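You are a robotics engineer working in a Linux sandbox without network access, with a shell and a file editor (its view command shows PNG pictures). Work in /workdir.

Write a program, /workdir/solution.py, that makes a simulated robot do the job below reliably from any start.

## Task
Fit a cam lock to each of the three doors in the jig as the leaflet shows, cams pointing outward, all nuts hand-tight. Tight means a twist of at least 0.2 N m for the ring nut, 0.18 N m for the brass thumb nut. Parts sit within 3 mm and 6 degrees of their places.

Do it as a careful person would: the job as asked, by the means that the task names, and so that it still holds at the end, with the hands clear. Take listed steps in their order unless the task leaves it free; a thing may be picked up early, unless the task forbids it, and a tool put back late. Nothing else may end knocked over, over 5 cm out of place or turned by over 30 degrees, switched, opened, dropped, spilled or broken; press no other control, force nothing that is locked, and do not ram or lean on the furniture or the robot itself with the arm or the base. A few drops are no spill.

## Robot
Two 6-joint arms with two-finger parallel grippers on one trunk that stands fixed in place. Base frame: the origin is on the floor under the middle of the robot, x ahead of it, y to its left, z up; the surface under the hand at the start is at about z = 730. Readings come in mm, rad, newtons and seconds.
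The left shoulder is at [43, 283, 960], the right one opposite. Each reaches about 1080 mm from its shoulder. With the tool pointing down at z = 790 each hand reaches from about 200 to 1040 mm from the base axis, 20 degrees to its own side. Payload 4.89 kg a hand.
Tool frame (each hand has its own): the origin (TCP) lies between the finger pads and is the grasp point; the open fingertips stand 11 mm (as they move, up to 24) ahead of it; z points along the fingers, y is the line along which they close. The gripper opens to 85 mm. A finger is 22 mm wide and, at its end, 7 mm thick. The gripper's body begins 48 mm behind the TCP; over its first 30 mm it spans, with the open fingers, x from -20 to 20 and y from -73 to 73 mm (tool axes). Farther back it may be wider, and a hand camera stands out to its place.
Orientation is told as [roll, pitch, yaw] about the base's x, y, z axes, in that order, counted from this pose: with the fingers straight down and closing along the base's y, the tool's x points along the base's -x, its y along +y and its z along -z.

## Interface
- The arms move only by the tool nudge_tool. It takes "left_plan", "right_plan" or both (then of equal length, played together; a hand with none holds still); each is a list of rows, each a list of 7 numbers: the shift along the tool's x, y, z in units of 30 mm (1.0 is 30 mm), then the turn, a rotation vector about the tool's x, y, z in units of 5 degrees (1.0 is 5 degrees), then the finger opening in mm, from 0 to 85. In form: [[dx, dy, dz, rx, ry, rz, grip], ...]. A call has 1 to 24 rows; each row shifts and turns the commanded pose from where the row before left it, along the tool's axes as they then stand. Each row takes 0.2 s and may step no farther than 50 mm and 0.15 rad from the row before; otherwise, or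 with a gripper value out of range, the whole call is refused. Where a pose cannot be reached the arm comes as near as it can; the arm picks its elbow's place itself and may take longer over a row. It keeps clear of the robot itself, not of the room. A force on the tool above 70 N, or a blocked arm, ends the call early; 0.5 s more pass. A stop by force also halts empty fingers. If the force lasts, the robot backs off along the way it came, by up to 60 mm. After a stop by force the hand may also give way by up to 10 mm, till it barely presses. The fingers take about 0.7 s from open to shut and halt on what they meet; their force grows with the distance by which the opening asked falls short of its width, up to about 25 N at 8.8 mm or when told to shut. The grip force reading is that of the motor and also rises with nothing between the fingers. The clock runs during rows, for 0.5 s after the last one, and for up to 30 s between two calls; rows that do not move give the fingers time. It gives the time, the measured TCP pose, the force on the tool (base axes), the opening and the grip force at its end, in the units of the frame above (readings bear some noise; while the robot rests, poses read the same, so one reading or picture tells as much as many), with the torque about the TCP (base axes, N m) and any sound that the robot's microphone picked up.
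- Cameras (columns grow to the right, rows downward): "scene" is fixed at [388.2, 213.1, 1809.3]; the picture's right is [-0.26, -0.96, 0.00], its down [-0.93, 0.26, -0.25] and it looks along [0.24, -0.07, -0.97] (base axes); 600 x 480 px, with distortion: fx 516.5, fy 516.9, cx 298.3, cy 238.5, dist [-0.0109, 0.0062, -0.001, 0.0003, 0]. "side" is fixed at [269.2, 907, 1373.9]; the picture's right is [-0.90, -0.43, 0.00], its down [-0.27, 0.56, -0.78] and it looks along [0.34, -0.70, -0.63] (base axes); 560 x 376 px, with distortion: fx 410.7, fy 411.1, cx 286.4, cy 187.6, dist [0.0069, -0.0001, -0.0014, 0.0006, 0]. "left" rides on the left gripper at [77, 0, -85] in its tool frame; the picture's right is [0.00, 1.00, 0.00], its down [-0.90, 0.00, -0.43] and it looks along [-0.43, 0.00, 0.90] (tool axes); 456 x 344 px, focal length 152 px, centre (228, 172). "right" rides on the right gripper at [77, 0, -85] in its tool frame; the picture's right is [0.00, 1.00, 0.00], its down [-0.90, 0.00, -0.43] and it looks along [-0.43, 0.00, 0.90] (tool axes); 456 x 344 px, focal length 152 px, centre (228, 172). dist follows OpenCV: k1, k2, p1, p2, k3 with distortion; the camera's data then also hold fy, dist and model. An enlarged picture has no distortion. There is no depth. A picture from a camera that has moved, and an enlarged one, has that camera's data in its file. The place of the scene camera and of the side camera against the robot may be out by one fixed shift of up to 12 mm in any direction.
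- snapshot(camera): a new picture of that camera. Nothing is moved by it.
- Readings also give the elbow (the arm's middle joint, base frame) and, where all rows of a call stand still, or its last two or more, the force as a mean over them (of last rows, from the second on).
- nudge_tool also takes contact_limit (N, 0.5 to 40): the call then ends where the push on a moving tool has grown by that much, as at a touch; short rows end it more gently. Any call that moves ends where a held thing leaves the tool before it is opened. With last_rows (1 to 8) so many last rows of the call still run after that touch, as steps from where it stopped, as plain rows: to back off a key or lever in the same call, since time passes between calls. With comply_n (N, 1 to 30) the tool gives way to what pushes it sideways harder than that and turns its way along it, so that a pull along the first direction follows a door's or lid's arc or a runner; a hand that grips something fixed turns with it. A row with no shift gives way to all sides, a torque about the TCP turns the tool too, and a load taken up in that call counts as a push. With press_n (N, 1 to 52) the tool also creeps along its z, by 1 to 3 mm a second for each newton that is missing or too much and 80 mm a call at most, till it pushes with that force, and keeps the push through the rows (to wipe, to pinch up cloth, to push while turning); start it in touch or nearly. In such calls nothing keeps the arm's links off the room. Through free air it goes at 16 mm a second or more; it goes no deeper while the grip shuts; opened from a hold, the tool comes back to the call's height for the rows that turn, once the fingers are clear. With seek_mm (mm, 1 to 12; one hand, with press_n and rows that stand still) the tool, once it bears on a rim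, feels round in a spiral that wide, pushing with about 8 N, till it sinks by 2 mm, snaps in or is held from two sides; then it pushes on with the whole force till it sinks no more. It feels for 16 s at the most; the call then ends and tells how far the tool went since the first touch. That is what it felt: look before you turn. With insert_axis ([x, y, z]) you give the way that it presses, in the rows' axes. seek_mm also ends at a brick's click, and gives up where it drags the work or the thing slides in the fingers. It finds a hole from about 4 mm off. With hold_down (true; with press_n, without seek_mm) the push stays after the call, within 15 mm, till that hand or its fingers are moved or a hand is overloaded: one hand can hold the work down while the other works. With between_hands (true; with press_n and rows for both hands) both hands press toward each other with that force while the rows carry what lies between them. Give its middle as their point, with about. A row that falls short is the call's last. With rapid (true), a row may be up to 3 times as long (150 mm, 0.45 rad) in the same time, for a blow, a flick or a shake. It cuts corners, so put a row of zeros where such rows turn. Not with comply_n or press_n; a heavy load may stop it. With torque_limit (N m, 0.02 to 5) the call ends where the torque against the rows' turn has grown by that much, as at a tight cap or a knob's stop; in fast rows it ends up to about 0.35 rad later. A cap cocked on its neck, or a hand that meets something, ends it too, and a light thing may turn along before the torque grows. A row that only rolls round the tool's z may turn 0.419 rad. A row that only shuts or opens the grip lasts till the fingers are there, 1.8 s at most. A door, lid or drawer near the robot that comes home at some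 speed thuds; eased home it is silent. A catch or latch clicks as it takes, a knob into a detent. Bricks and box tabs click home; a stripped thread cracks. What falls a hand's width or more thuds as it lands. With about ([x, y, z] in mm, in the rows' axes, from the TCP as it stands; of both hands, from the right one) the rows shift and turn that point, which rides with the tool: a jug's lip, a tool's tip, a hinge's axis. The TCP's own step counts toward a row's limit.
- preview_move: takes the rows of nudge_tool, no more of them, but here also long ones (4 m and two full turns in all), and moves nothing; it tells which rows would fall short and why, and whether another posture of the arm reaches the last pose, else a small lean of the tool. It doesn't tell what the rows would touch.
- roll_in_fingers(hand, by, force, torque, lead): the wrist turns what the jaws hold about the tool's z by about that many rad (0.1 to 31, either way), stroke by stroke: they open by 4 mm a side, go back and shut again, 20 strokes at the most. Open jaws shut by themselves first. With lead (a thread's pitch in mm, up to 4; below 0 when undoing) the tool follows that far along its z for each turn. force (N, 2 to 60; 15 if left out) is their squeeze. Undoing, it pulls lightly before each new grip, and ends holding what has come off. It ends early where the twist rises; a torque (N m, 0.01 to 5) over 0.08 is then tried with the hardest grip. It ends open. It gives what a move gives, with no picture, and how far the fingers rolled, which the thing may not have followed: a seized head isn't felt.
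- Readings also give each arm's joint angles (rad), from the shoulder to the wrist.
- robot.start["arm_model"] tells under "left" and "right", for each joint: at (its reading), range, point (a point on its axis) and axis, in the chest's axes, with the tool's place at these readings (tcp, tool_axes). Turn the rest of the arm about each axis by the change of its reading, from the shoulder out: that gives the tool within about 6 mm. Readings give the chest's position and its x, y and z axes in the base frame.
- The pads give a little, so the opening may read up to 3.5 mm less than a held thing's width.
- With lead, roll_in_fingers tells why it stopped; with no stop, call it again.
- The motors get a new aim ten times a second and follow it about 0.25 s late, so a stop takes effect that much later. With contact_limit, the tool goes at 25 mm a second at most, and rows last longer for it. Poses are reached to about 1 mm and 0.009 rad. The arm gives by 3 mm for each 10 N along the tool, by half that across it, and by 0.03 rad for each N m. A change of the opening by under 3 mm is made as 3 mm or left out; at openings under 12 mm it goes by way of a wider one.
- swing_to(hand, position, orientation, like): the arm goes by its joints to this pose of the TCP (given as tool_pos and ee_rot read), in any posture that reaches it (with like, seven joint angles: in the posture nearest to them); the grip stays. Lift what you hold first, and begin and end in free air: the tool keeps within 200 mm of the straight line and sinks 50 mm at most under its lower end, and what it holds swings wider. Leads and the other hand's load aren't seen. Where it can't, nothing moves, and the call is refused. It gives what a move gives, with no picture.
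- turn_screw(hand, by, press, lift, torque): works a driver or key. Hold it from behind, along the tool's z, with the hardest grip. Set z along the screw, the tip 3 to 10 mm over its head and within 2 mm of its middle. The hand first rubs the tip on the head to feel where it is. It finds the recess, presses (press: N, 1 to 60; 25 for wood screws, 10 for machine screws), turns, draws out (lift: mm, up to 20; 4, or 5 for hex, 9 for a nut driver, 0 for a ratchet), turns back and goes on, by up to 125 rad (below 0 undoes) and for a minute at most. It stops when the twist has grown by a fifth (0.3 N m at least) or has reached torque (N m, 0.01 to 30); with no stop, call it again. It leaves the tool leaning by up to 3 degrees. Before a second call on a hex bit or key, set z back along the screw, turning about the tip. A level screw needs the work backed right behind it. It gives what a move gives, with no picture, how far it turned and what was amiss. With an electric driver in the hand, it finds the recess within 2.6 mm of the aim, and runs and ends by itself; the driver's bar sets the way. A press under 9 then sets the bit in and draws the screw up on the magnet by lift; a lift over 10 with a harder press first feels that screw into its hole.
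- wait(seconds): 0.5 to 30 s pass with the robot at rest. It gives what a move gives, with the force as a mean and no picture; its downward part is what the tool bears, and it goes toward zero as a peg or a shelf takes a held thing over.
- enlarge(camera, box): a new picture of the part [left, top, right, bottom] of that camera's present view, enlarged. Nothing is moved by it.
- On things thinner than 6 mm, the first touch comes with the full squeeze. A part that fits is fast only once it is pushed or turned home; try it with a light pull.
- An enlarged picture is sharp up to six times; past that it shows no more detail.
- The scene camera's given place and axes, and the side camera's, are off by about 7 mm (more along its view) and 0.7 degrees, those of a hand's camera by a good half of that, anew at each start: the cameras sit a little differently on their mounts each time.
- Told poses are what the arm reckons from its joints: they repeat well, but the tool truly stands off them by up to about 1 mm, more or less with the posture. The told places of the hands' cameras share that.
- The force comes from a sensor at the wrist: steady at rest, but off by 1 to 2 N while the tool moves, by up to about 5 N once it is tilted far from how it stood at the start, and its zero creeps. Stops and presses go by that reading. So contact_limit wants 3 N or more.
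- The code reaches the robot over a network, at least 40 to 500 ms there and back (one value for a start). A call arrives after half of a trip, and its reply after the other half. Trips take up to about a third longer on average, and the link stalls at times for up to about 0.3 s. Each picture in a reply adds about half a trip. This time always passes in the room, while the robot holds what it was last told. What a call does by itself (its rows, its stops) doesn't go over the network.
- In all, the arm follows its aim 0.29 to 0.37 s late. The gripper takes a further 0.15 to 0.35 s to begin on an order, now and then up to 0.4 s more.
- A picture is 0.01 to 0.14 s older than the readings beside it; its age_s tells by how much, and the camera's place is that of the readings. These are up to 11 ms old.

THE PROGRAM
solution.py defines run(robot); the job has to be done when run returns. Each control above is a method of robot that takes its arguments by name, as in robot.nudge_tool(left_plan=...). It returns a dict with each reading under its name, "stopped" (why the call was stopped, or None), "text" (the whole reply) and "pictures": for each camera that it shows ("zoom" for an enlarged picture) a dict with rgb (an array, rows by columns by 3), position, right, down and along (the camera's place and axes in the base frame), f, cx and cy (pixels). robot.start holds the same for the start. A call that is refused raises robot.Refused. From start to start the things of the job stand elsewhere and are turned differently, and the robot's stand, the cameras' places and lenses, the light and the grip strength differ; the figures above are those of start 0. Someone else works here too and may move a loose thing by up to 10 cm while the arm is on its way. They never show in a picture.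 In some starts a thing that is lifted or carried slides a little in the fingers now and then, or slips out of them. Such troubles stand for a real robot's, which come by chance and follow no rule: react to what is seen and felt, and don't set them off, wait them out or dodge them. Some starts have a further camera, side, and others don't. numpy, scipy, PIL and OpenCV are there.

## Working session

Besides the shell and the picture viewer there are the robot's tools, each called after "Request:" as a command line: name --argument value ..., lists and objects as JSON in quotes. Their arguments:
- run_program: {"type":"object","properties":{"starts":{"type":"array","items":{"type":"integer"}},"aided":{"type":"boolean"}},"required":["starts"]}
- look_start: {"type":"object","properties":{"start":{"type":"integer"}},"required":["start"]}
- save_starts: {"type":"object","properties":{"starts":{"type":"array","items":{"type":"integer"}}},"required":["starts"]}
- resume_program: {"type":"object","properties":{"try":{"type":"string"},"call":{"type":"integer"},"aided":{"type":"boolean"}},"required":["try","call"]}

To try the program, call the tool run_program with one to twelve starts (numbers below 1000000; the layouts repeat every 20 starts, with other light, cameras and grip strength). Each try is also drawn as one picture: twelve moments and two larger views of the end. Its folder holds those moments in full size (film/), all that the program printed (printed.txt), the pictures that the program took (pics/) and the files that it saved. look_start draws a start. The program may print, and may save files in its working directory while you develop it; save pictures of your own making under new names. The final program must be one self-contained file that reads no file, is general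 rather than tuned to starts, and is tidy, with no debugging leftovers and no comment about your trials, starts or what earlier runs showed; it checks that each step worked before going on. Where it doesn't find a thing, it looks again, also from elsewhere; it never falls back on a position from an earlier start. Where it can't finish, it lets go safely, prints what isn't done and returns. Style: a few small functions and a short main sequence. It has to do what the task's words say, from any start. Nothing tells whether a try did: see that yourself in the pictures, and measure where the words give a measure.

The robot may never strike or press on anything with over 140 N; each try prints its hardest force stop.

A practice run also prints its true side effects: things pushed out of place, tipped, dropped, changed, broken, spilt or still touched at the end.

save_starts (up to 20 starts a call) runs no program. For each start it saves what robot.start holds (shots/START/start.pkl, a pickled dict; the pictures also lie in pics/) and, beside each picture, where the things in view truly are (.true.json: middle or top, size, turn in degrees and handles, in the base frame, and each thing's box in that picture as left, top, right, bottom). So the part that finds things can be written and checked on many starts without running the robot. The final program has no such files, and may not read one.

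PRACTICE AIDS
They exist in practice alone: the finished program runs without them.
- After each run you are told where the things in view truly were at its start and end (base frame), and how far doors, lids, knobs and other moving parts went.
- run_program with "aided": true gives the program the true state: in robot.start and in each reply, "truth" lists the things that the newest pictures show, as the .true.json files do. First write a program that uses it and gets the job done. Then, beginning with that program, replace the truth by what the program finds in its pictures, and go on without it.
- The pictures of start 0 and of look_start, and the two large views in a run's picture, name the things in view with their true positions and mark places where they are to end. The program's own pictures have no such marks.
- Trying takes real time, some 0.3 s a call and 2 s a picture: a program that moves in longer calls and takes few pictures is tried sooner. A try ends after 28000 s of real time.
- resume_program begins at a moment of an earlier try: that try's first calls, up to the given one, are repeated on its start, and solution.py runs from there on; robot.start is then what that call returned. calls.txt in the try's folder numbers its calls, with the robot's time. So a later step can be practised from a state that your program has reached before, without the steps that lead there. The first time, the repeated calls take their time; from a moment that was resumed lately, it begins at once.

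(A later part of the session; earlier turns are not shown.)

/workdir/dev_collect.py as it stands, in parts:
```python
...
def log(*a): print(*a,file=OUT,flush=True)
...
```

Request:
run_program --starts '[41,42,43,45,46,47,50,52,54,56]' --aided true

```text
start 41: the program ran to its end; ended at 181 s after 147 calls; force stops 0; side effects: none; picture: runs/010_start41/film.png
truly, at the start (base frame, mm): door jig middle [629.0, 195.0, 742.0], turned -178.0 degrees; lock barrel middle [757.0, -68.0, 760.0], turned -90.0 degrees; red pigeonhole door middle [646.0, 497.0, 752.0], turned -94.0 degrees; lock cam middle [696.0, -68.0, 749.0], turned -90.0 degrees; lock barrel middle [745.0, -122.0, 760.0], turned 95.0 degrees; yellow pigeonhole door middle [640.0, 409.0, 752.0], turned -94.0 degrees; lock cam middle [696.0, -130.0, 749.0], turned -90.0 degrees; lock barrel middle [817.0, -250.0, 739.0], turned -132.0 degrees; blue pigeonhole door middle [652.0, 585.0, 752.0], turned -94.0 degrees; lock cam middle [696.0, -192.0, 749.0], turned -90.0 degrees; ring nut middle [647.0, -24.0, 740.0], turned 6.0 degrees; brass thumb nut middle [704.0, -21.0, 738.0], turned -32.0 degrees; ring nut middle [627.0, -130.0, 742.0], turned -90.0 degrees; brass thumb nut middle [563.0, -154.0, 744.0], turned 88.0 degrees; ring nut middle [617.0, -234.0, 741.0], turned -58.0 degrees; brass thumb nut middle [534.0, -204.0, 740.0], turned 79.0 degrees
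truly, at the end (base frame, mm): door jig middle [629.0, 195.0, 742.0], turned -178.0 degrees; lock barrel middle [757.0, -68.0, 760.0], turned -90.0 degrees; red pigeonhole door middle [646.0, 497.0, 752.0], turned -94.0 degrees; lock cam middle [696.0, -68.0, 749.0], turned -90.0 degrees; lock barrel middle [755.0, -150.0, 760.0], turned 98.0 degrees; yellow pigeonhole door middle [640.0, 409.0, 752.0], turned -94.0 degrees; lock cam middle [696.0, -130.0, 749.0], turned -90.0 degrees; lock barrel middle [817.0, -250.0, 739.0], turned -132.0 degrees; blue pigeonhole door middle [652.0, 585.0, 752.0], turned -94.0 degrees; lock cam middle [696.0, -192.0, 749.0], turned -90.0 degrees; ring nut middle [647.0, -24.0, 740.0], turned 6.0 degrees; brass thumb nut middle [704.0, -21.0, 738.0], turned -32.0 degrees; ring nut middle [627.0, -130.0, 742.0], turned -90.0 degrees; brass thumb nut middle [563.0, -154.0, 744.0], turned 88.0 degrees; ring nut middle [617.0, -234.0, 741.0], turned -58.0 degrees; brass thumb nut middle [534.0, -204.0, 740.0], turned 79.0 degrees

start 42: the program ran to its end; ended at 237 s after 147 calls; force stops 0; side effects: none; picture: runs/010_start42/film.png
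truly, at the start (base frame, mm): door jig middle [667.0, 210.0, 742.0], turned -90.0 degrees; lock barrel middle [759.0, -35.0, 760.0], turned -141.0 degrees; red pigeonhole door middle [668.0, 541.0, 752.0], turned -78.0 degrees; lock cam middle [696.0, -18.0, 749.0], turned -90.0 degrees; lock barrel middle [757.0, -80.0, 760.0], turned -90.0 degrees; yellow pigeonhole door middle [687.0, 455.0, 752.0], turned -78.0 degrees; lock cam middle [696.0, -80.0, 749.0], turned -90.0 degrees; lock barrel middle [601.0, -221.0, 739.0], turned -6.0 degrees; blue pigeonhole door middle [650.0, 627.0, 752.0], turned -78.0 degrees; lock cam middle [696.0, -142.0, 749.0], turned -90.0 degrees; ring nut middle [722.0, 24.0, 741.0], turned 94.0 degrees; brass thumb nut middle [630.0, 5.0, 744.0], turned -52.0 degrees; ring nut middle [599.0, -126.0, 742.0], turned 47.0 degrees; brass thumb nut middle [572.0, -80.0, 744.0], turned -90.0 degrees; ring nut middle [779.0, -184.0, 740.0], turned -103.0 degrees; brass thumb nut middle [535.0, -173.0, 740.0], turned -153.0 degrees
truly, at the end (base frame, mm): door jig middle [667.0, 210.0, 742.0], turned -90.0 degrees; lock barrel middle [759.0, -35.0, 760.0], turned -141.0 degrees; red pigeonhole door middle [668.0, 541.0, 752.0], turned -78.0 degrees; lock cam middle [696.0, -18.0, 749.0], turned -90.0 degrees; lock barrel middle [757.0, -80.0, 760.0], turned -90.0 degrees; yellow pigeonhole door middle [687.0, 455.0, 752.0], turned -78.0 degrees; lock cam middle [696.0, -80.0, 749.0], turned -90.0 degrees; lock barrel middle [601.0, -221.0, 739.0], turned -6.0 degrees; blue pigeonhole door middle [650.0, 627.0, 752.0], turned -78.0 degrees; lock cam middle [696.0, -142.0, 749.0], turned -90.0 degrees; ring nut middle [722.0, 24.0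, 741.0], turned 94.0 degrees; brass thumb nut middle [630.0, 5.0, 744.0], turned -52.0 degrees; ring nut middle [599.0, -126.0, 742.0], turned 47.0 degrees; brass thumb nut middle [572.0, -80.0, 744.0], turned -90.0 degrees; ring nut middle [779.0, -184.0, 740.0], turned -103.0 degrees; brass thumb nut middle [535.0, -173.0, 740.0], turned -153.0 degrees

start 43: the program ran to its end; ended at 197 s after 147 calls; force stops 0; side effects: none; picture: runs/010_start43/film.png
truly, at the start (base frame, mm): door jig middle [667.0, 160.0, 742.0], turned -90.0 degrees; lock barrel middle [745.0, -66.0, 760.0], turned -89.0 degrees; red pigeonhole door middle [652.0, 494.0, 752.0], turned -98.0 degrees; lock cam middle [684.0, -67.0, 749.0], turned -89.0 degrees; lock barrel middle [662.0, -1.0, 751.0], turned 85.0 degrees; yellow pigeonhole door middle [640.0, 407.0, 752.0], turned -98.0 degrees; lock cam middle [685.0, -129.0, 749.0], turned -89.0 degrees; lock barrel middle [574.0, -265.0, 739.0], turned -176.0 degrees; blue pigeonhole door middle [665.0, 581.0, 752.0], turned -98.0 degrees; lock cam middle [687.0, -191.0, 749.0], turned -89.0 degrees; ring nut middle [615.0, -69.0, 742.0], turned -89.0 degrees; brass thumb nut middle [560.0, -70.0, 744.0], turned -89.0 degrees; ring nut middle [616.0, -131.0, 742.0], turned -89.0 degrees; brass thumb nut middle [561.0, -132.0, 744.0], turned -89.0 degrees; ring nut middle [767.0, -232.0, 740.0], turned -80.0 degrees; brass thumb nut middle [705.0, -237.0, 738.0], turned 120.0 degrees
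truly, at the end (base frame, mm): door jig middle [667.0, 160.0, 742.0], turned -90.0 degrees; lock barrel middle [745.0, -66.0, 760.0], turned -89.0 degrees; red pigeonhole door middle [652.0, 494.0, 752.0], turned -98.0 degrees; lock cam middle [684.0, -67.0, 749.0], turned -89.0 degrees; lock barrel middle [662.0, -1.0, 751.0], turned 85.0 degrees; yellow pigeonhole door middle [640.0, 407.0, 752.0], turned -98.0 degrees; lock cam middle [685.0, -129.0, 749.0], turned -89.0 degrees; lock barrel middle [574.0, -265.0, 739.0], turned -176.0 degrees; blue pigeonhole door middle [665.0, 581.0, 752.0], turned -98.0 degrees; lock cam middle [687.0, -191.0, 749.0], turned -89.0 degrees; ring nut middle [615.0, -69.0, 742.0], turned -89.0 degrees; brass thumb nut middle [560.0, -70.0, 744.0], turned -89.0 degrees; ring nut middle [616.0, -131.0, 742.0], turned -89.0 degrees; brass thumb nut middle [561.0, -132.0, 744.0], turned -89.0 degrees; ring nut middle [767.0, -232.0, 740.0], turned -80.0 degrees; brass thumb nut middle [705.0, -237.0, 738.0], turned 120.0 degrees

start 45: the program ran to its end; ended at 211 s after 147 calls; force stops 0; side effects: none; picture: runs/010_start45/film.png
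truly, at the start (base frame, mm): door jig middle [631.0, 169.0, 742.0], turned 1.0 degrees; lock barrel middle [727.0, 46.0, 752.0], turned 162.0 degrees; red pigeonhole door middle [634.0, 540.0, 752.0], turned -96.0 degrees; lock cam middle [692.0, -31.0, 749.0], turned -93.0 degrees; lock barrel middle [755.0, -82.0, 760.0], turned 48.0 degrees; yellow pigeonhole door middle [625.0, 452.0, 752.0], turned -96.0 degrees; lock cam middle [689.0, -93.0, 749.0], turned -93.0 degrees; lock barrel middle [763.0, -168.0, 760.0], turned -175.0 degrees; blue pigeonhole door middle [642.0, 627.0, 752.0], turned -96.0 degrees; lock cam middle [686.0, -155.0, 749.0], turned -93.0 degrees; ring nut middle [623.0, -28.0, 742.0], turned -93.0 degrees; brass thumb nut middle [669.0, 37.0, 736.0], turned -147.0 degrees; ring nut middle [586.0, 34.0, 734.0], turned 62.0 degrees; brass thumb nut middle [630.0, -111.0, 744.0], turned -103.0 degrees; ring nut middle [536.0, -184.0, 741.0], turned -106.0 degrees; brass thumb nut middle [536.0, -133.0, 744.0], turned -62.0 degrees
truly, at the end (base frame, mm): door jig middle [631.0, 169.0, 742.0], turned 1.0 degrees; lock barrel middle [727.0, 46.0, 752.0], turned 162.0 degrees; red pigeonhole door middle [634.0, 540.0, 752.0], turned -96.0 degrees; lock cam middle [692.0, -31.0, 749.0], turned -93.0 degrees; lock barrel middle [755.0, -82.0, 760.0], turned 48.0 degrees; yellow pigeonhole door middle [625.0, 452.0, 752.0], turned -96.0 degrees; lock cam middle [689.0, -93.0, 749.0], turned -93.0 degrees; lock barrel middle [763.0, -168.0, 760.0], turned -175.0 degrees; blue pigeonhole door middle [642.0, 627.0, 752.0], turned -96.0 degrees; lock cam middle [686.0, -155.0, 749.0], turned -93.0 degrees; ring nut middle [623.0, -28.0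, 742.0], turned -93.0 degrees; brass thumb nut middle [669.0, 37.0, 736.0], turned -147.0 degrees; ring nut middle [586.0, 34.0, 734.0], turned 62.0 degrees; brass thumb nut middle [630.0, -111.0, 744.0], turned -103.0 degrees; ring nut middle [536.0, -184.0, 741.0], turned -106.0 degrees; brass thumb nut middle [536.0, -133.0, 744.0], turned -62.0 degrees

start 46: the program ran to its end; ended at 200 s after 147 calls; force stops 0; side effects: none; picture: runs/010_start46/film.png
truly, at the start (base frame, mm): door jig middle [565.0, 201.0, 742.0], turned 166.0 degrees; lock barrel middle [508.0, -62.0, 760.0], turned 113.0 degrees; red pigeonhole door middle [621.0, 498.0, 752.0], turned -81.0 degrees; lock cam middle [646.0, -68.0, 749.0], turned -90.0 degrees; lock barrel middle [528.0, 13.0, 739.0], turned 176.0 degrees; yellow pigeonhole door middle [636.0, 411.0, 752.0], turned -81.0 degrees; lock cam middle [646.0, -130.0, 749.0], turned -90.0 degrees; lock barrel middle [768.0, -177.0, 738.0], turned -5.0 degrees; blue pigeonhole door middle [607.0, 585.0, 752.0], turned -81.0 degrees; lock cam middle [646.0, -192.0, 749.0], turned -90.0 degrees; ring nut middle [577.0, -68.0, 742.0], turned -90.0 degrees; brass thumb nut middle [504.0, -14.0, 736.0], turned 52.0 degrees; ring nut middle [577.0, -130.0, 742.0], turned -90.0 degrees; brass thumb nut middle [520.0, -116.0, 744.0], turned 84.0 degrees; ring nut middle [675.0, -228.0, 742.0], turned -89.0 degrees; brass thumb nut middle [583.0, -236.0, 741.0], turned -103.0 degrees
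truly, at the end (base frame, mm): door jig middle [565.0, 201.0, 742.0], turned 166.0 degrees; lock barrel middle [508.0, -62.0, 760.0], turned 113.0 degrees; red pigeonhole door middle [621.0, 498.0, 752.0], turned -81.0 degrees; lock cam middle [646.0, -68.0, 749.0], turned -90.0 degrees; lock barrel middle [528.0, 13.0, 739.0], turned 176.0 degrees; yellow pigeonhole door middle [636.0, 411.0, 752.0], turned -81.0 degrees; lock cam middle [646.0, -130.0, 749.0], turned -90.0 degrees; lock barrel middle [768.0, -177.0, 738.0], turned -5.0 degrees; blue pigeonhole door middle [607.0, 585.0, 752.0], turned -81.0 degrees; lock cam middle [646.0, -192.0, 749.0], turned -90.0 degrees; ring nut middle [577.0, -68.0, 742.0], turned -90.0 degrees; brass thumb nut middle [504.0, -14.0, 736.0], turned 52.0 degrees; ring nut middle [577.0, -130.0, 742.0], turned -90.0 degrees; brass thumb nut middle [520.0, -116.0, 744.0], turned 84.0 degrees; ring nut middle [675.0, -228.0, 742.0], turned -89.0 degrees; brass thumb nut middle [583.0, -236.0, 741.0], turned -103.0 degrees

start 47: the program ran to its end; ended at 194 s after 145 calls; force stops 0; side effects: none; picture: runs/010_start47/film.png
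truly, at the start (base frame, mm): door jig middle [717.0, 210.0, 742.0], turned -90.0 degrees; lock barrel middle [617.0, -22.0, 760.0], turned 146.0 degrees; red pigeonhole door middle [672.0, 536.0, 752.0], turned -101.0 degrees; lock cam middle [746.0, -18.0, 749.0], turned -90.0 degrees; lock barrel middle [689.0, 44.0, 748.0], turned -166.0 degrees; yellow pigeonhole door middle [656.0, 450.0, 752.0], turned -101.0 degrees; lock cam middle [746.0, -80.0, 749.0], turned -90.0 degrees; lock barrel middle [867.0, -135.0, 739.0], turned 102.0 degrees; blue pigeonhole door middle [689.0, 623.0, 752.0], turned -101.0 degrees; lock cam middle [746.0, -142.0, 749.0], turned -90.0 degrees; ring nut middle [618.0, 28.0, 739.0], turned 87.0 degrees; brass thumb nut middle [690.0, -127.0, 744.0], turned -66.0 degrees; ring nut middle [613.0, -89.0, 742.0], turned -91.0 degrees; brass thumb nut middle [674.0, -32.0, 744.0], turned 41.0 degrees; ring nut middle [688.0, -175.0, 742.0], turned -171.0 degrees; brass thumb nut middle [586.0, -160.0, 741.0], turned -71.0 degrees
truly, at the end (base frame, mm): door jig middle [717.0, 210.0, 742.0], turned -90.0 degrees; lock barrel middle [617.0, -22.0, 760.0], turned 146.0 degrees; red pigeonhole door middle [672.0, 536.0, 752.0], turned -101.0 degrees; lock cam middle [746.0, -18.0, 749.0], turned -90.0 degrees; lock barrel middle [689.0, 44.0, 748.0], turned -166.0 degrees; yellow pigeonhole door middle [656.0, 450.0, 752.0], turned -101.0 degrees; lock cam middle [746.0, -80.0, 749.0], turned -90.0 degrees; lock barrel middle [867.0, -135.0, 739.0], turned 102.0 degrees; blue pigeonhole door middle [689.0, 623.0, 752.0], turned -101.0 degrees; lock cam middle [746.0, -142.0, 749.0], turned -90.0 degrees; ring nut middle [618.0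, 28.0, 739.0], turned 87.0 degrees; brass thumb nut middle [690.0, -127.0, 744.0], turned -66.0 degrees; ring nut middle [613.0, -89.0, 742.0], turned -91.0 degrees; brass thumb nut middle [674.0, -32.0, 744.0], turned 41.0 degrees; ring nut middle [688.0, -175.0, 742.0], turned -171.0 degrees; brass thumb nut middle [586.0, -160.0, 741.0], turned -71.0 degrees

start 50: the program ran to its end; ended at 209 s after 147 calls; force stops 0; side effects: none; picture: runs/010_start50/film.png
truly, at the start (base frame, mm): door jig middle [717.0, 60.0, 742.0], turned -90.0 degrees; lock barrel middle [754.0, -101.0, 751.0], turned -105.0 degrees; red pigeonhole door middle [738.0, 394.0, 752.0], turned -86.0 degrees; lock cam middle [746.0, -168.0, 749.0], turned -90.0 degrees; lock barrel middle [812.0, -199.0, 760.0], turned 83.0 degrees; yellow pigeonhole door middle [744.0, 306.0, 752.0], turned -86.0 degrees; lock cam middle [746.0, -230.0, 749.0], turned -90.0 degrees; lock barrel middle [834.0, -92.0, 739.0], turned 172.0 degrees; blue pigeonhole door middle [731.0, 482.0, 752.0], turned -86.0 degrees; lock cam middle [746.0, -292.0, 749.0], turned -90.0 degrees; ring nut middle [687.0, -149.0, 742.0], turned 35.0 degrees; brass thumb nut middle [603.0, -179.0, 744.0], turned 126.0 degrees; ring nut middle [687.0, -222.0, 742.0], turned -178.0 degrees; brass thumb nut middle [638.0, -238.0, 744.0], turned -49.0 degrees; ring nut middle [799.0, -335.0, 741.0], turned -7.0 degrees; brass thumb nut middle [650.0, -335.0, 741.0], turned 122.0 degrees
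truly, at the end (base frame, mm): door jig middle [717.0, 60.0, 742.0], turned -90.0 degrees; lock barrel middle [754.0, -101.0, 751.0], turned -105.0 degrees; red pigeonhole door middle [738.0, 394.0, 752.0], turned -86.0 degrees; lock cam middle [746.0, -168.0, 749.0], turned -90.0 degrees; lock barrel middle [812.0, -199.0, 760.0], turned 83.0 degrees; yellow pigeonhole door middle [744.0, 306.0, 752.0], turned -86.0 degrees; lock cam middle [746.0, -230.0, 749.0], turned -90.0 degrees; lock barrel middle [834.0, -92.0, 739.0], turned 172.0 degrees; blue pigeonhole door middle [731.0, 482.0, 752.0], turned -86.0 degrees; lock cam middle [746.0, -292.0, 749.0], turned -90.0 degrees; ring nut middle [687.0, -149.0, 742.0], turned 35.0 degrees; brass thumb nut middle [603.0, -179.0, 744.0], turned 126.0 degrees; ring nut middle [687.0, -222.0, 742.0], turned -178.0 degrees; brass thumb nut middle [638.0, -238.0, 744.0], turned -49.0 degrees; ring nut middle [799.0, -335.0, 741.0], turned -7.0 degrees; brass thumb nut middle [650.0, -335.0, 741.0], turned 122.0 degrees

start 52: the program ran to its end; ended at 220 s after 147 calls; force stops 0; side effects: none; picture: runs/010_start52/film.png
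truly, at the start (base frame, mm): door jig middle [617.0, 60.0, 742.0], turned -90.0 degrees; lock barrel middle [746.0, -83.0, 738.0], turned -56.0 degrees; red pigeonhole door middle [625.0, 398.0, 752.0], turned -95.0 degrees; lock cam middle [646.0, -168.0, 749.0], turned -90.0 degrees; lock barrel middle [711.0, -192.0, 760.0], turned 71.0 degrees; yellow pigeonhole door middle [618.0, 310.0, 752.0], turned -95.0 degrees; lock cam middle [646.0, -230.0, 749.0], turned -90.0 degrees; lock barrel middle [610.0, -367.0, 739.0], turned -172.0 degrees; blue pigeonhole door middle [633.0, 485.0, 752.0], turned -95.0 degrees; lock cam middle [646.0, -292.0, 749.0], turned -90.0 degrees; ring nut middle [503.0, -96.0, 734.0], turned 170.0 degrees; brass thumb nut middle [522.0, -168.0, 744.0], turned -90.0 degrees; ring nut middle [577.0, -230.0, 742.0], turned -90.0 degrees; brass thumb nut middle [522.0, -230.0, 744.0], turned -90.0 degrees; ring nut middle [678.0, -339.0, 739.0], turned -35.0 degrees; brass thumb nut middle [532.0, -315.0, 744.0], turned -146.0 degrees
truly, at the end (base frame, mm): door jig middle [617.0, 60.0, 742.0], turned -90.0 degrees; lock barrel middle [746.0, -83.0, 738.0], turned -56.0 degrees; red pigeonhole door middle [625.0, 398.0, 752.0], turned -95.0 degrees; lock cam middle [646.0, -168.0, 749.0], turned -90.0 degrees; lock barrel middle [711.0, -192.0, 760.0], turned 71.0 degrees; yellow pigeonhole door middle [618.0, 310.0, 752.0], turned -95.0 degrees; lock cam middle [646.0, -230.0, 749.0], turned -90.0 degrees; lock barrel middle [610.0, -367.0, 739.0], turned -172.0 degrees; blue pigeonhole door middle [633.0, 485.0, 752.0], turned -95.0 degrees; lock cam middle [646.0, -292.0, 749.0], turned -90.0 degrees; ring nut middle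 [503.0, -96.0, 734.0], turned 170.0 degrees; brass thumb nut middle [522.0, -168.0, 744.0], turned -90.0 degrees; ring nut middle [577.0, -230.0, 742.0], turned -90.0 degrees; brass thumb nut middle [522.0, -230.0, 744.0], turned -90.0 degrees; ring nut middle [678.0, -339.0, 739.0], turned -35.0 degrees; brass thumb nut middle [532.0, -315.0, 744.0], turned -146.0 degrees

start 54: the program ran to its end; ended at 197 s after 147 calls; force stops 0; side effects: none; picture: runs/010_start54/film.png
truly, at the start (base frame, mm): door jig middle [646.0, 219.0, 742.0], turned -94.0 degrees; lock barrel middle [712.0, 48.0, 748.0], turned 172.0 degrees; red pigeonhole door middle [595.0, 540.0, 752.0], turned -100.0 degrees; lock cam middle [645.0, -23.0, 749.0], turned -91.0 degrees; lock barrel middle [698.0, -33.0, 760.0], turned -82.0 degrees; yellow pigeonhole door middle [580.0, 454.0, 752.0], turned -100.0 degrees; lock cam middle [644.0, -85.0, 749.0], turned -91.0 degrees; lock barrel middle [546.0, -220.0, 739.0], turned -171.0 degrees; blue pigeonhole door middle [610.0, 627.0, 752.0], turned -100.0 degrees; lock cam middle [643.0, -147.0, 749.0], turned -91.0 degrees; ring nut middle [576.0, -22.0, 742.0], turned -91.0 degrees; brass thumb nut middle [523.0, 48.0, 736.0], turned 124.0 degrees; ring nut middle [575.0, -84.0, 742.0], turned -91.0 degrees; brass thumb nut middle [520.0, -83.0, 744.0], turned -91.0 degrees; ring nut middle [728.0, -180.0, 741.0], turned -170.0 degrees; brass thumb nut middle [590.0, -191.0, 740.0], turned -169.0 degrees
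truly, at the end (base frame, mm): door jig middle [646.0, 219.0, 742.0], turned -94.0 degrees; lock barrel middle [712.0, 48.0, 748.0], turned 172.0 degrees; red pigeonhole door middle [595.0, 540.0, 752.0], turned -100.0 degrees; lock cam middle [645.0, -23.0, 749.0], turned -91.0 degrees; lock barrel middle [698.0, -33.0, 760.0], turned -82.0 degrees; yellow pigeonhole door middle [580.0, 454.0, 752.0], turned -100.0 degrees; lock cam middle [644.0, -85.0, 749.0], turned -91.0 degrees; lock barrel middle [546.0, -220.0, 739.0], turned -171.0 degrees; blue pigeonhole door middle [610.0, 627.0, 752.0], turned -100.0 degrees; lock cam middle [643.0, -147.0, 749.0], turned -91.0 degrees; ring nut middle [576.0, -22.0, 742.0], turned -91.0 degrees; brass thumb nut middle [523.0, 48.0, 736.0], turned 124.0 degrees; ring nut middle [575.0, -84.0, 742.0], turned -91.0 degrees; brass thumb nut middle [520.0, -83.0, 744.0], turned -91.0 degrees; ring nut middle [728.0, -180.0, 741.0], turned -170.0 degrees; brass thumb nut middle [590.0, -191.0, 740.0], turned -169.0 degrees

start 56: the program ran to its end; ended at 186 s after 147 calls; force stops 0; side effects: none; picture: runs/010_start56/film.png
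truly, at the start (base frame, mm): door jig middle [561.0, 149.0, 742.0], turned -150.0 degrees; lock barrel middle [707.0, -68.0, 760.0], turned -90.0 degrees; red pigeonhole door middle [583.0, 484.0, 752.0], turned -96.0 degrees; lock cam middle [646.0, -68.0, 749.0], turned -90.0 degrees; lock barrel middle [615.0, 6.0, 739.0], turned -10.0 degrees; yellow pigeonhole door middle [574.0, 396.0, 752.0], turned -96.0 degrees; lock cam middle [646.0, -130.0, 749.0], turned -90.0 degrees; lock barrel middle [482.0, -266.0, 739.0], turned 172.0 degrees; blue pigeonhole door middle [592.0, 571.0, 752.0], turned -96.0 degrees; lock cam middle [646.0, -192.0, 749.0], turned -90.0 degrees; ring nut middle [577.0, -68.0, 742.0], turned -90.0 degrees; brass thumb nut middle [517.0, -57.0, 744.0], turned -156.0 degrees; ring nut middle [577.0, -130.0, 742.0], turned -90.0 degrees; brass thumb nut middle [522.0, -130.0, 744.0], turned -90.0 degrees; ring nut middle [547.0, -183.0, 742.0], turned 24.0 degrees; brass thumb nut middle [741.0, -213.0, 738.0], turned -36.0 degrees
truly, at the end (base frame, mm): door jig middle [561.0, 149.0, 742.0], turned -150.0 degrees; lock barrel middle [707.0, -68.0, 760.0], turned -90.0 degrees; red pigeonhole door middle [583.0, 484.0, 752.0], turned -96.0 degrees; lock cam middle [646.0, -68.0, 749.0], turned -90.0 degrees; lock barrel middle [615.0, 6.0, 739.0], turned -10.0 degrees; yellow pigeonhole door middle [574.0, 396.0, 752.0], turned -96.0 degrees; lock cam middle [646.0, -130.0, 749.0], turned -90.0 degrees; lock barrel middle [482.0, -266.0, 739.0], turned 172.0 degrees; blue pigeonhole door middle [592.0, 571.0, 752.0], turned -96.0 degrees; lock cam middle [646.0, -192.0, 749.0], turned -90.0 degrees; ring nut middle [577.0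, -68.0, 742.0], turned -90.0 degrees; brass thumb nut middle [517.0, -57.0, 744.0], turned -156.0 degrees; ring nut middle [577.0, -130.0, 742.0], turned -90.0 degrees; brass thumb nut middle [522.0, -130.0, 744.0], turned -90.0 degrees; ring nut middle [547.0, -183.0, 742.0], turned 24.0 degrees; brass thumb nut middle [741.0, -213.0, 738.0], turned -36.0 degrees
```

```bash
cd /workdir
sed -n '1,8p;12,20p;30,34p' runs/010_start47/out.txt | cut -c1-150; grep -h unreach runs/010*/out.txt; grep -hv None runs/010*/out.txt | head -5
cat > ds.py <<'E'
import pickle,cv2,numpy as np,glob
np.set_printoptions(precision=2,suppress=True,linewidth=200)
STARTS=[41,42,43,45,46,47,50,52,54,56]
def load(s): return pickle.load(open(glob.glob(f'/workdir/runs/010_start{s}/log.pkl')[0],'rb'))
def mont(ims,cols,path='/workdir/tmp/m.png',sc=1):
    ims=[cv2.resize(i,None,fx=sc,fy=sc,interpolation=cv2.INTER_AREA) if sc!=1 else i for i in ims]
    h=max(i.shape[0] for i in ims); w=max(i.shape[1] for i in ims)
    M=np.zeros((-(-len(ims)//cols)*h,cols*w,3),np.uint8)
    for k,i in enumerate(ims):
        r,c=divmod(k,cols); M[r*h:r*h+i.shape[0],c*w:c*w+i.shape[1]]=i if i.ndim==3 else i[...,None]
    cv2.imwrite(path,M[...,::-1])
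E
python3 - <<'E'
from ds import *
L=load(47)
a=[e['pic']['rgb'] for e in L if e['tag']=='scenetile']; b=[e['pic']['rgb'] for e in L if e['tag']=='tile']
print(a[0].shape,b[0].shape,[e['pic']['rgb'].shape for e in L if e['tag']=='overview'])
mont([L[1]['pic']['rgb'],a[5],a[6],a[7],a[9],a[10]],3)
E
```

```text
left 13.7 [707. 260. 950.] err [ 0.05 -1.2  -0.8 ] [-0.11  0.    0.19] roll 0.0 [ 1.5 -0. ] str 600 None
left 18.8 [684.33 294.52 850.  ] err [-0.53 -0.68  0.9 ] [-0.11  0.17 -0.13] roll 2.269 [ 1.7  -2.27] str 539 None
left 22.9 [710.11 247.51 829.52] err [-0.33 -0.45  0.15] [0.11 0.04 0.1 ] roll 0.698 [ 1.46 -0.7 ] str 612 None
left 27.8 [705.24 373.42 829.43] err [-0.51 -0.33  0.05] [0.09 0.22 0.15] roll -0.698 [1.7 0.7] str 541 None
left 31.8 [683.24 324.51 850.  ] err [ 0.01 -0.18  0.2 ] [-0.   -0.17  0.02] roll -2.269 [1.73 2.27] str 533 None
left 36.9 [683.1 324.4 880.2] err [0.09 0.1  0.6 ] [ 0.11 -0.11 -0.09] roll -0.0 [ 1.7 -0. ] str 541 None
left 39.3 [685.8  541.88 856.  ] err [ 0.33  0.01 -0.9 ] [ 0.11 -0.11 -0.15] roll -0.0 [ 1.7 -0. ] str 541 None
left 41.4 [718.64 487.78 856.  ] err [-0.37  0.39  0.6 ] [-0.4  0.   0. ] roll -0.0 [ 1.62 -0.  ] str 566 None
left 50.4 [740.99 580.61 856.  ] err [-0.61  0.4   0.1 ] [-0.34 -0.11  0.  ] roll 0.0 [ 1.49 -0.  ] str 603 None
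right 61.1 [707. 160. 950.] err [ 0.02 -0.59  1.1 ] [ 0.4  -0.    0.25] roll 0.0 [ 0.49 -0.01] str 793 None
right 66.2 [693.33  90.34 850.  ] err [-0.02  0.24  1.1 ] [-0.11  0.    0.09] roll 2.269 [1.01 2.27] str 715 None
right 70.3 [738.76  62.2  829.82] err [-0.15  0.23 -0.13] [ 0.1   0.28 -0.32] roll 0.698 [0.96 0.71] str 727 None
right 75.0 [675.62 169.7  829.86] err [-0.21 -0.27 -0.3 ] [-0.11  0.19  0.13] roll -0.698 [ 0.59 -0.7 ] str 783 None
right 79.0 [678.03 116.33 850.  ] err [-0.52 -0.07  0.5 ] [ 0.29  0.   -0.04] roll -2.269 [ 0.98 -2.27] str 720 None
right 84.1 [678.5 116.1 880.5] err [-0.63 -0.5   0.6 ] [-0.    0.23 -0.02] roll -0.0 [0.96 0.  ] str 726 None
right 86.3 [525.92 102.11 940.  ] err [ 0.62 -0.02  0.3 ] [ 0.   -0.11 -0.07] roll 0.0 [1.39 0.  ] str 628 None
right 88.8 [527.95 -41.18 940.  ] err [-0.41  0.05 -0.3 ] [0.17 0.11 0.24] roll 0.0 [ 1.72 -0.01] str 535 None
right 111.3 [ 849.97 -331.13  940.  ] err [-0.09 -0.33  1.2 ] [-0.11 -0.   -0.13] roll -0.0 [0.99 0.  ] str 719 None
right 113.8 [ 736.73 -252.23  826.29] err [-0.24  0.16 -0.69] [-0.11 -0.   -0.19] roll 0.0 [1.51 0.  ] str 594 None
right 116.0 [ 678.11 -181.26  826.29] err [-0.03  0.13  0.21] [0.4  0.11 0.3 ] roll 0.0 [ 1.64 -0.01] str 560 None
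right 118.3 [710.67 -95.14 826.29] err [-0.63 -0.23 -0.39] [-0.17 -0.17 -0.14] roll -0.0 [1.4 0. ] str 624 None
right 120.8 [ 640.82 -231.17  826.15] err [ 1.03  0.53 -0.36] [-0.11  0.11  0.  ] roll -0.0 [1.8 0. ] str 508 None
unreach right [848.09  98.52 940.  ] 862.9007609737024 6.347740295467509e-16
unreach right [848.09  98.52 940.  ] 863.0635920080864 -3.2264933903416713e-15
unreach right [848.09  98.52 940.  ] 862.9282433072606 1.4944422657046428e-15
unreach right [848.09  98.52 940.  ] 862.9000412363534 2.662901672530833e-16
unreach right [848.09  98.52 940.  ] 862.7911353083621 1.2284957828211113e-15
unreach right [848.1   98.52 940.  ] 862.9790296325341 -3.9528861042873085e-15
unreach right [888.54 -49.81 823.16] 804.5779633999973 2.3697446889212722e-15
unreach right [848.09  98.52 940.  ] 862.8725475909334 -9.97437736946514e-16
unreach right [848.09  98.52 940.  ] 863.005436308112 1.4944422657046428e-15
unreach right [848.09  98.52 940.  ] 863.117526292806 2.9659182467726357e-15
unreach right [848.09  98.52 940.  ] 863.0868509603733 -9.576720485905494e-16
unreach right [848.09  98.52 940.  ] 862.9007609737024 6.347740295467509e-16
unreach right [848.09  98.52 940.  ] 863.0635920080864 -3.2264933903416713e-15
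unreach right [848.09  98.52 940.  ] 862.9282433072606 1.4944422657046428e-15
unreach right [848.09  98.52 940.  ] 862.9000412363534 2.662901672530833e-16
unreach right [848.09  98.52 940.  ] 862.7911353083621 1.2284957828211113e-15
(479, 600, 3) (344, 456, 3) [(479, 600, 3)]
```

View /workdir/tmp/m.png

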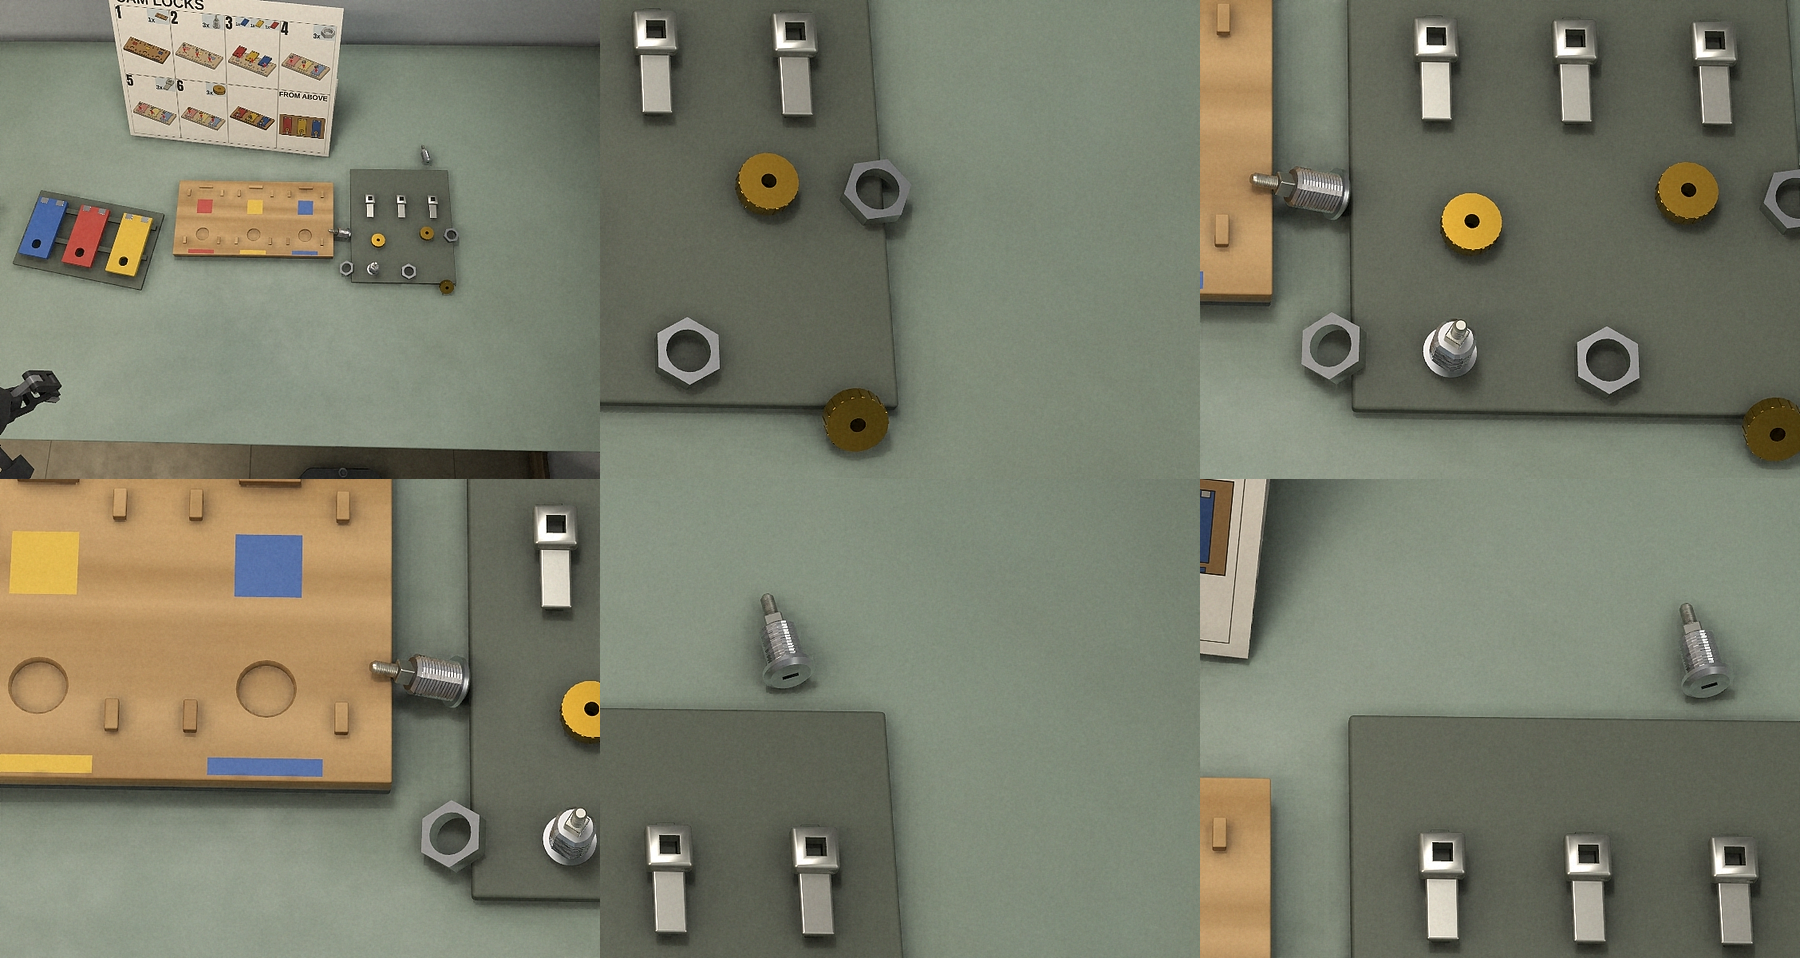

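```bash
cd /workdir && python3 - <<'E'
from ds import *
ims=[]
for s in STARTS:
    L=load(s); a=[e['pic']['rgb'] for e in L if e['tag']=='scenetile']; ims+=[a[5],a[6]]
mont(ims,5,sc=.62)
ims=[]
for s in (43,46,50):
    L=load(s); ims+=[e['pic']['rgb'][:,56:400] for e in L if e['tag'].startswith('close') and ('barrel' in e['tag'] or 'ring' in e['tag'])]
mont(ims,9,'tmp/m2.png',sc=.6)
E
```

```text
(no output)
```

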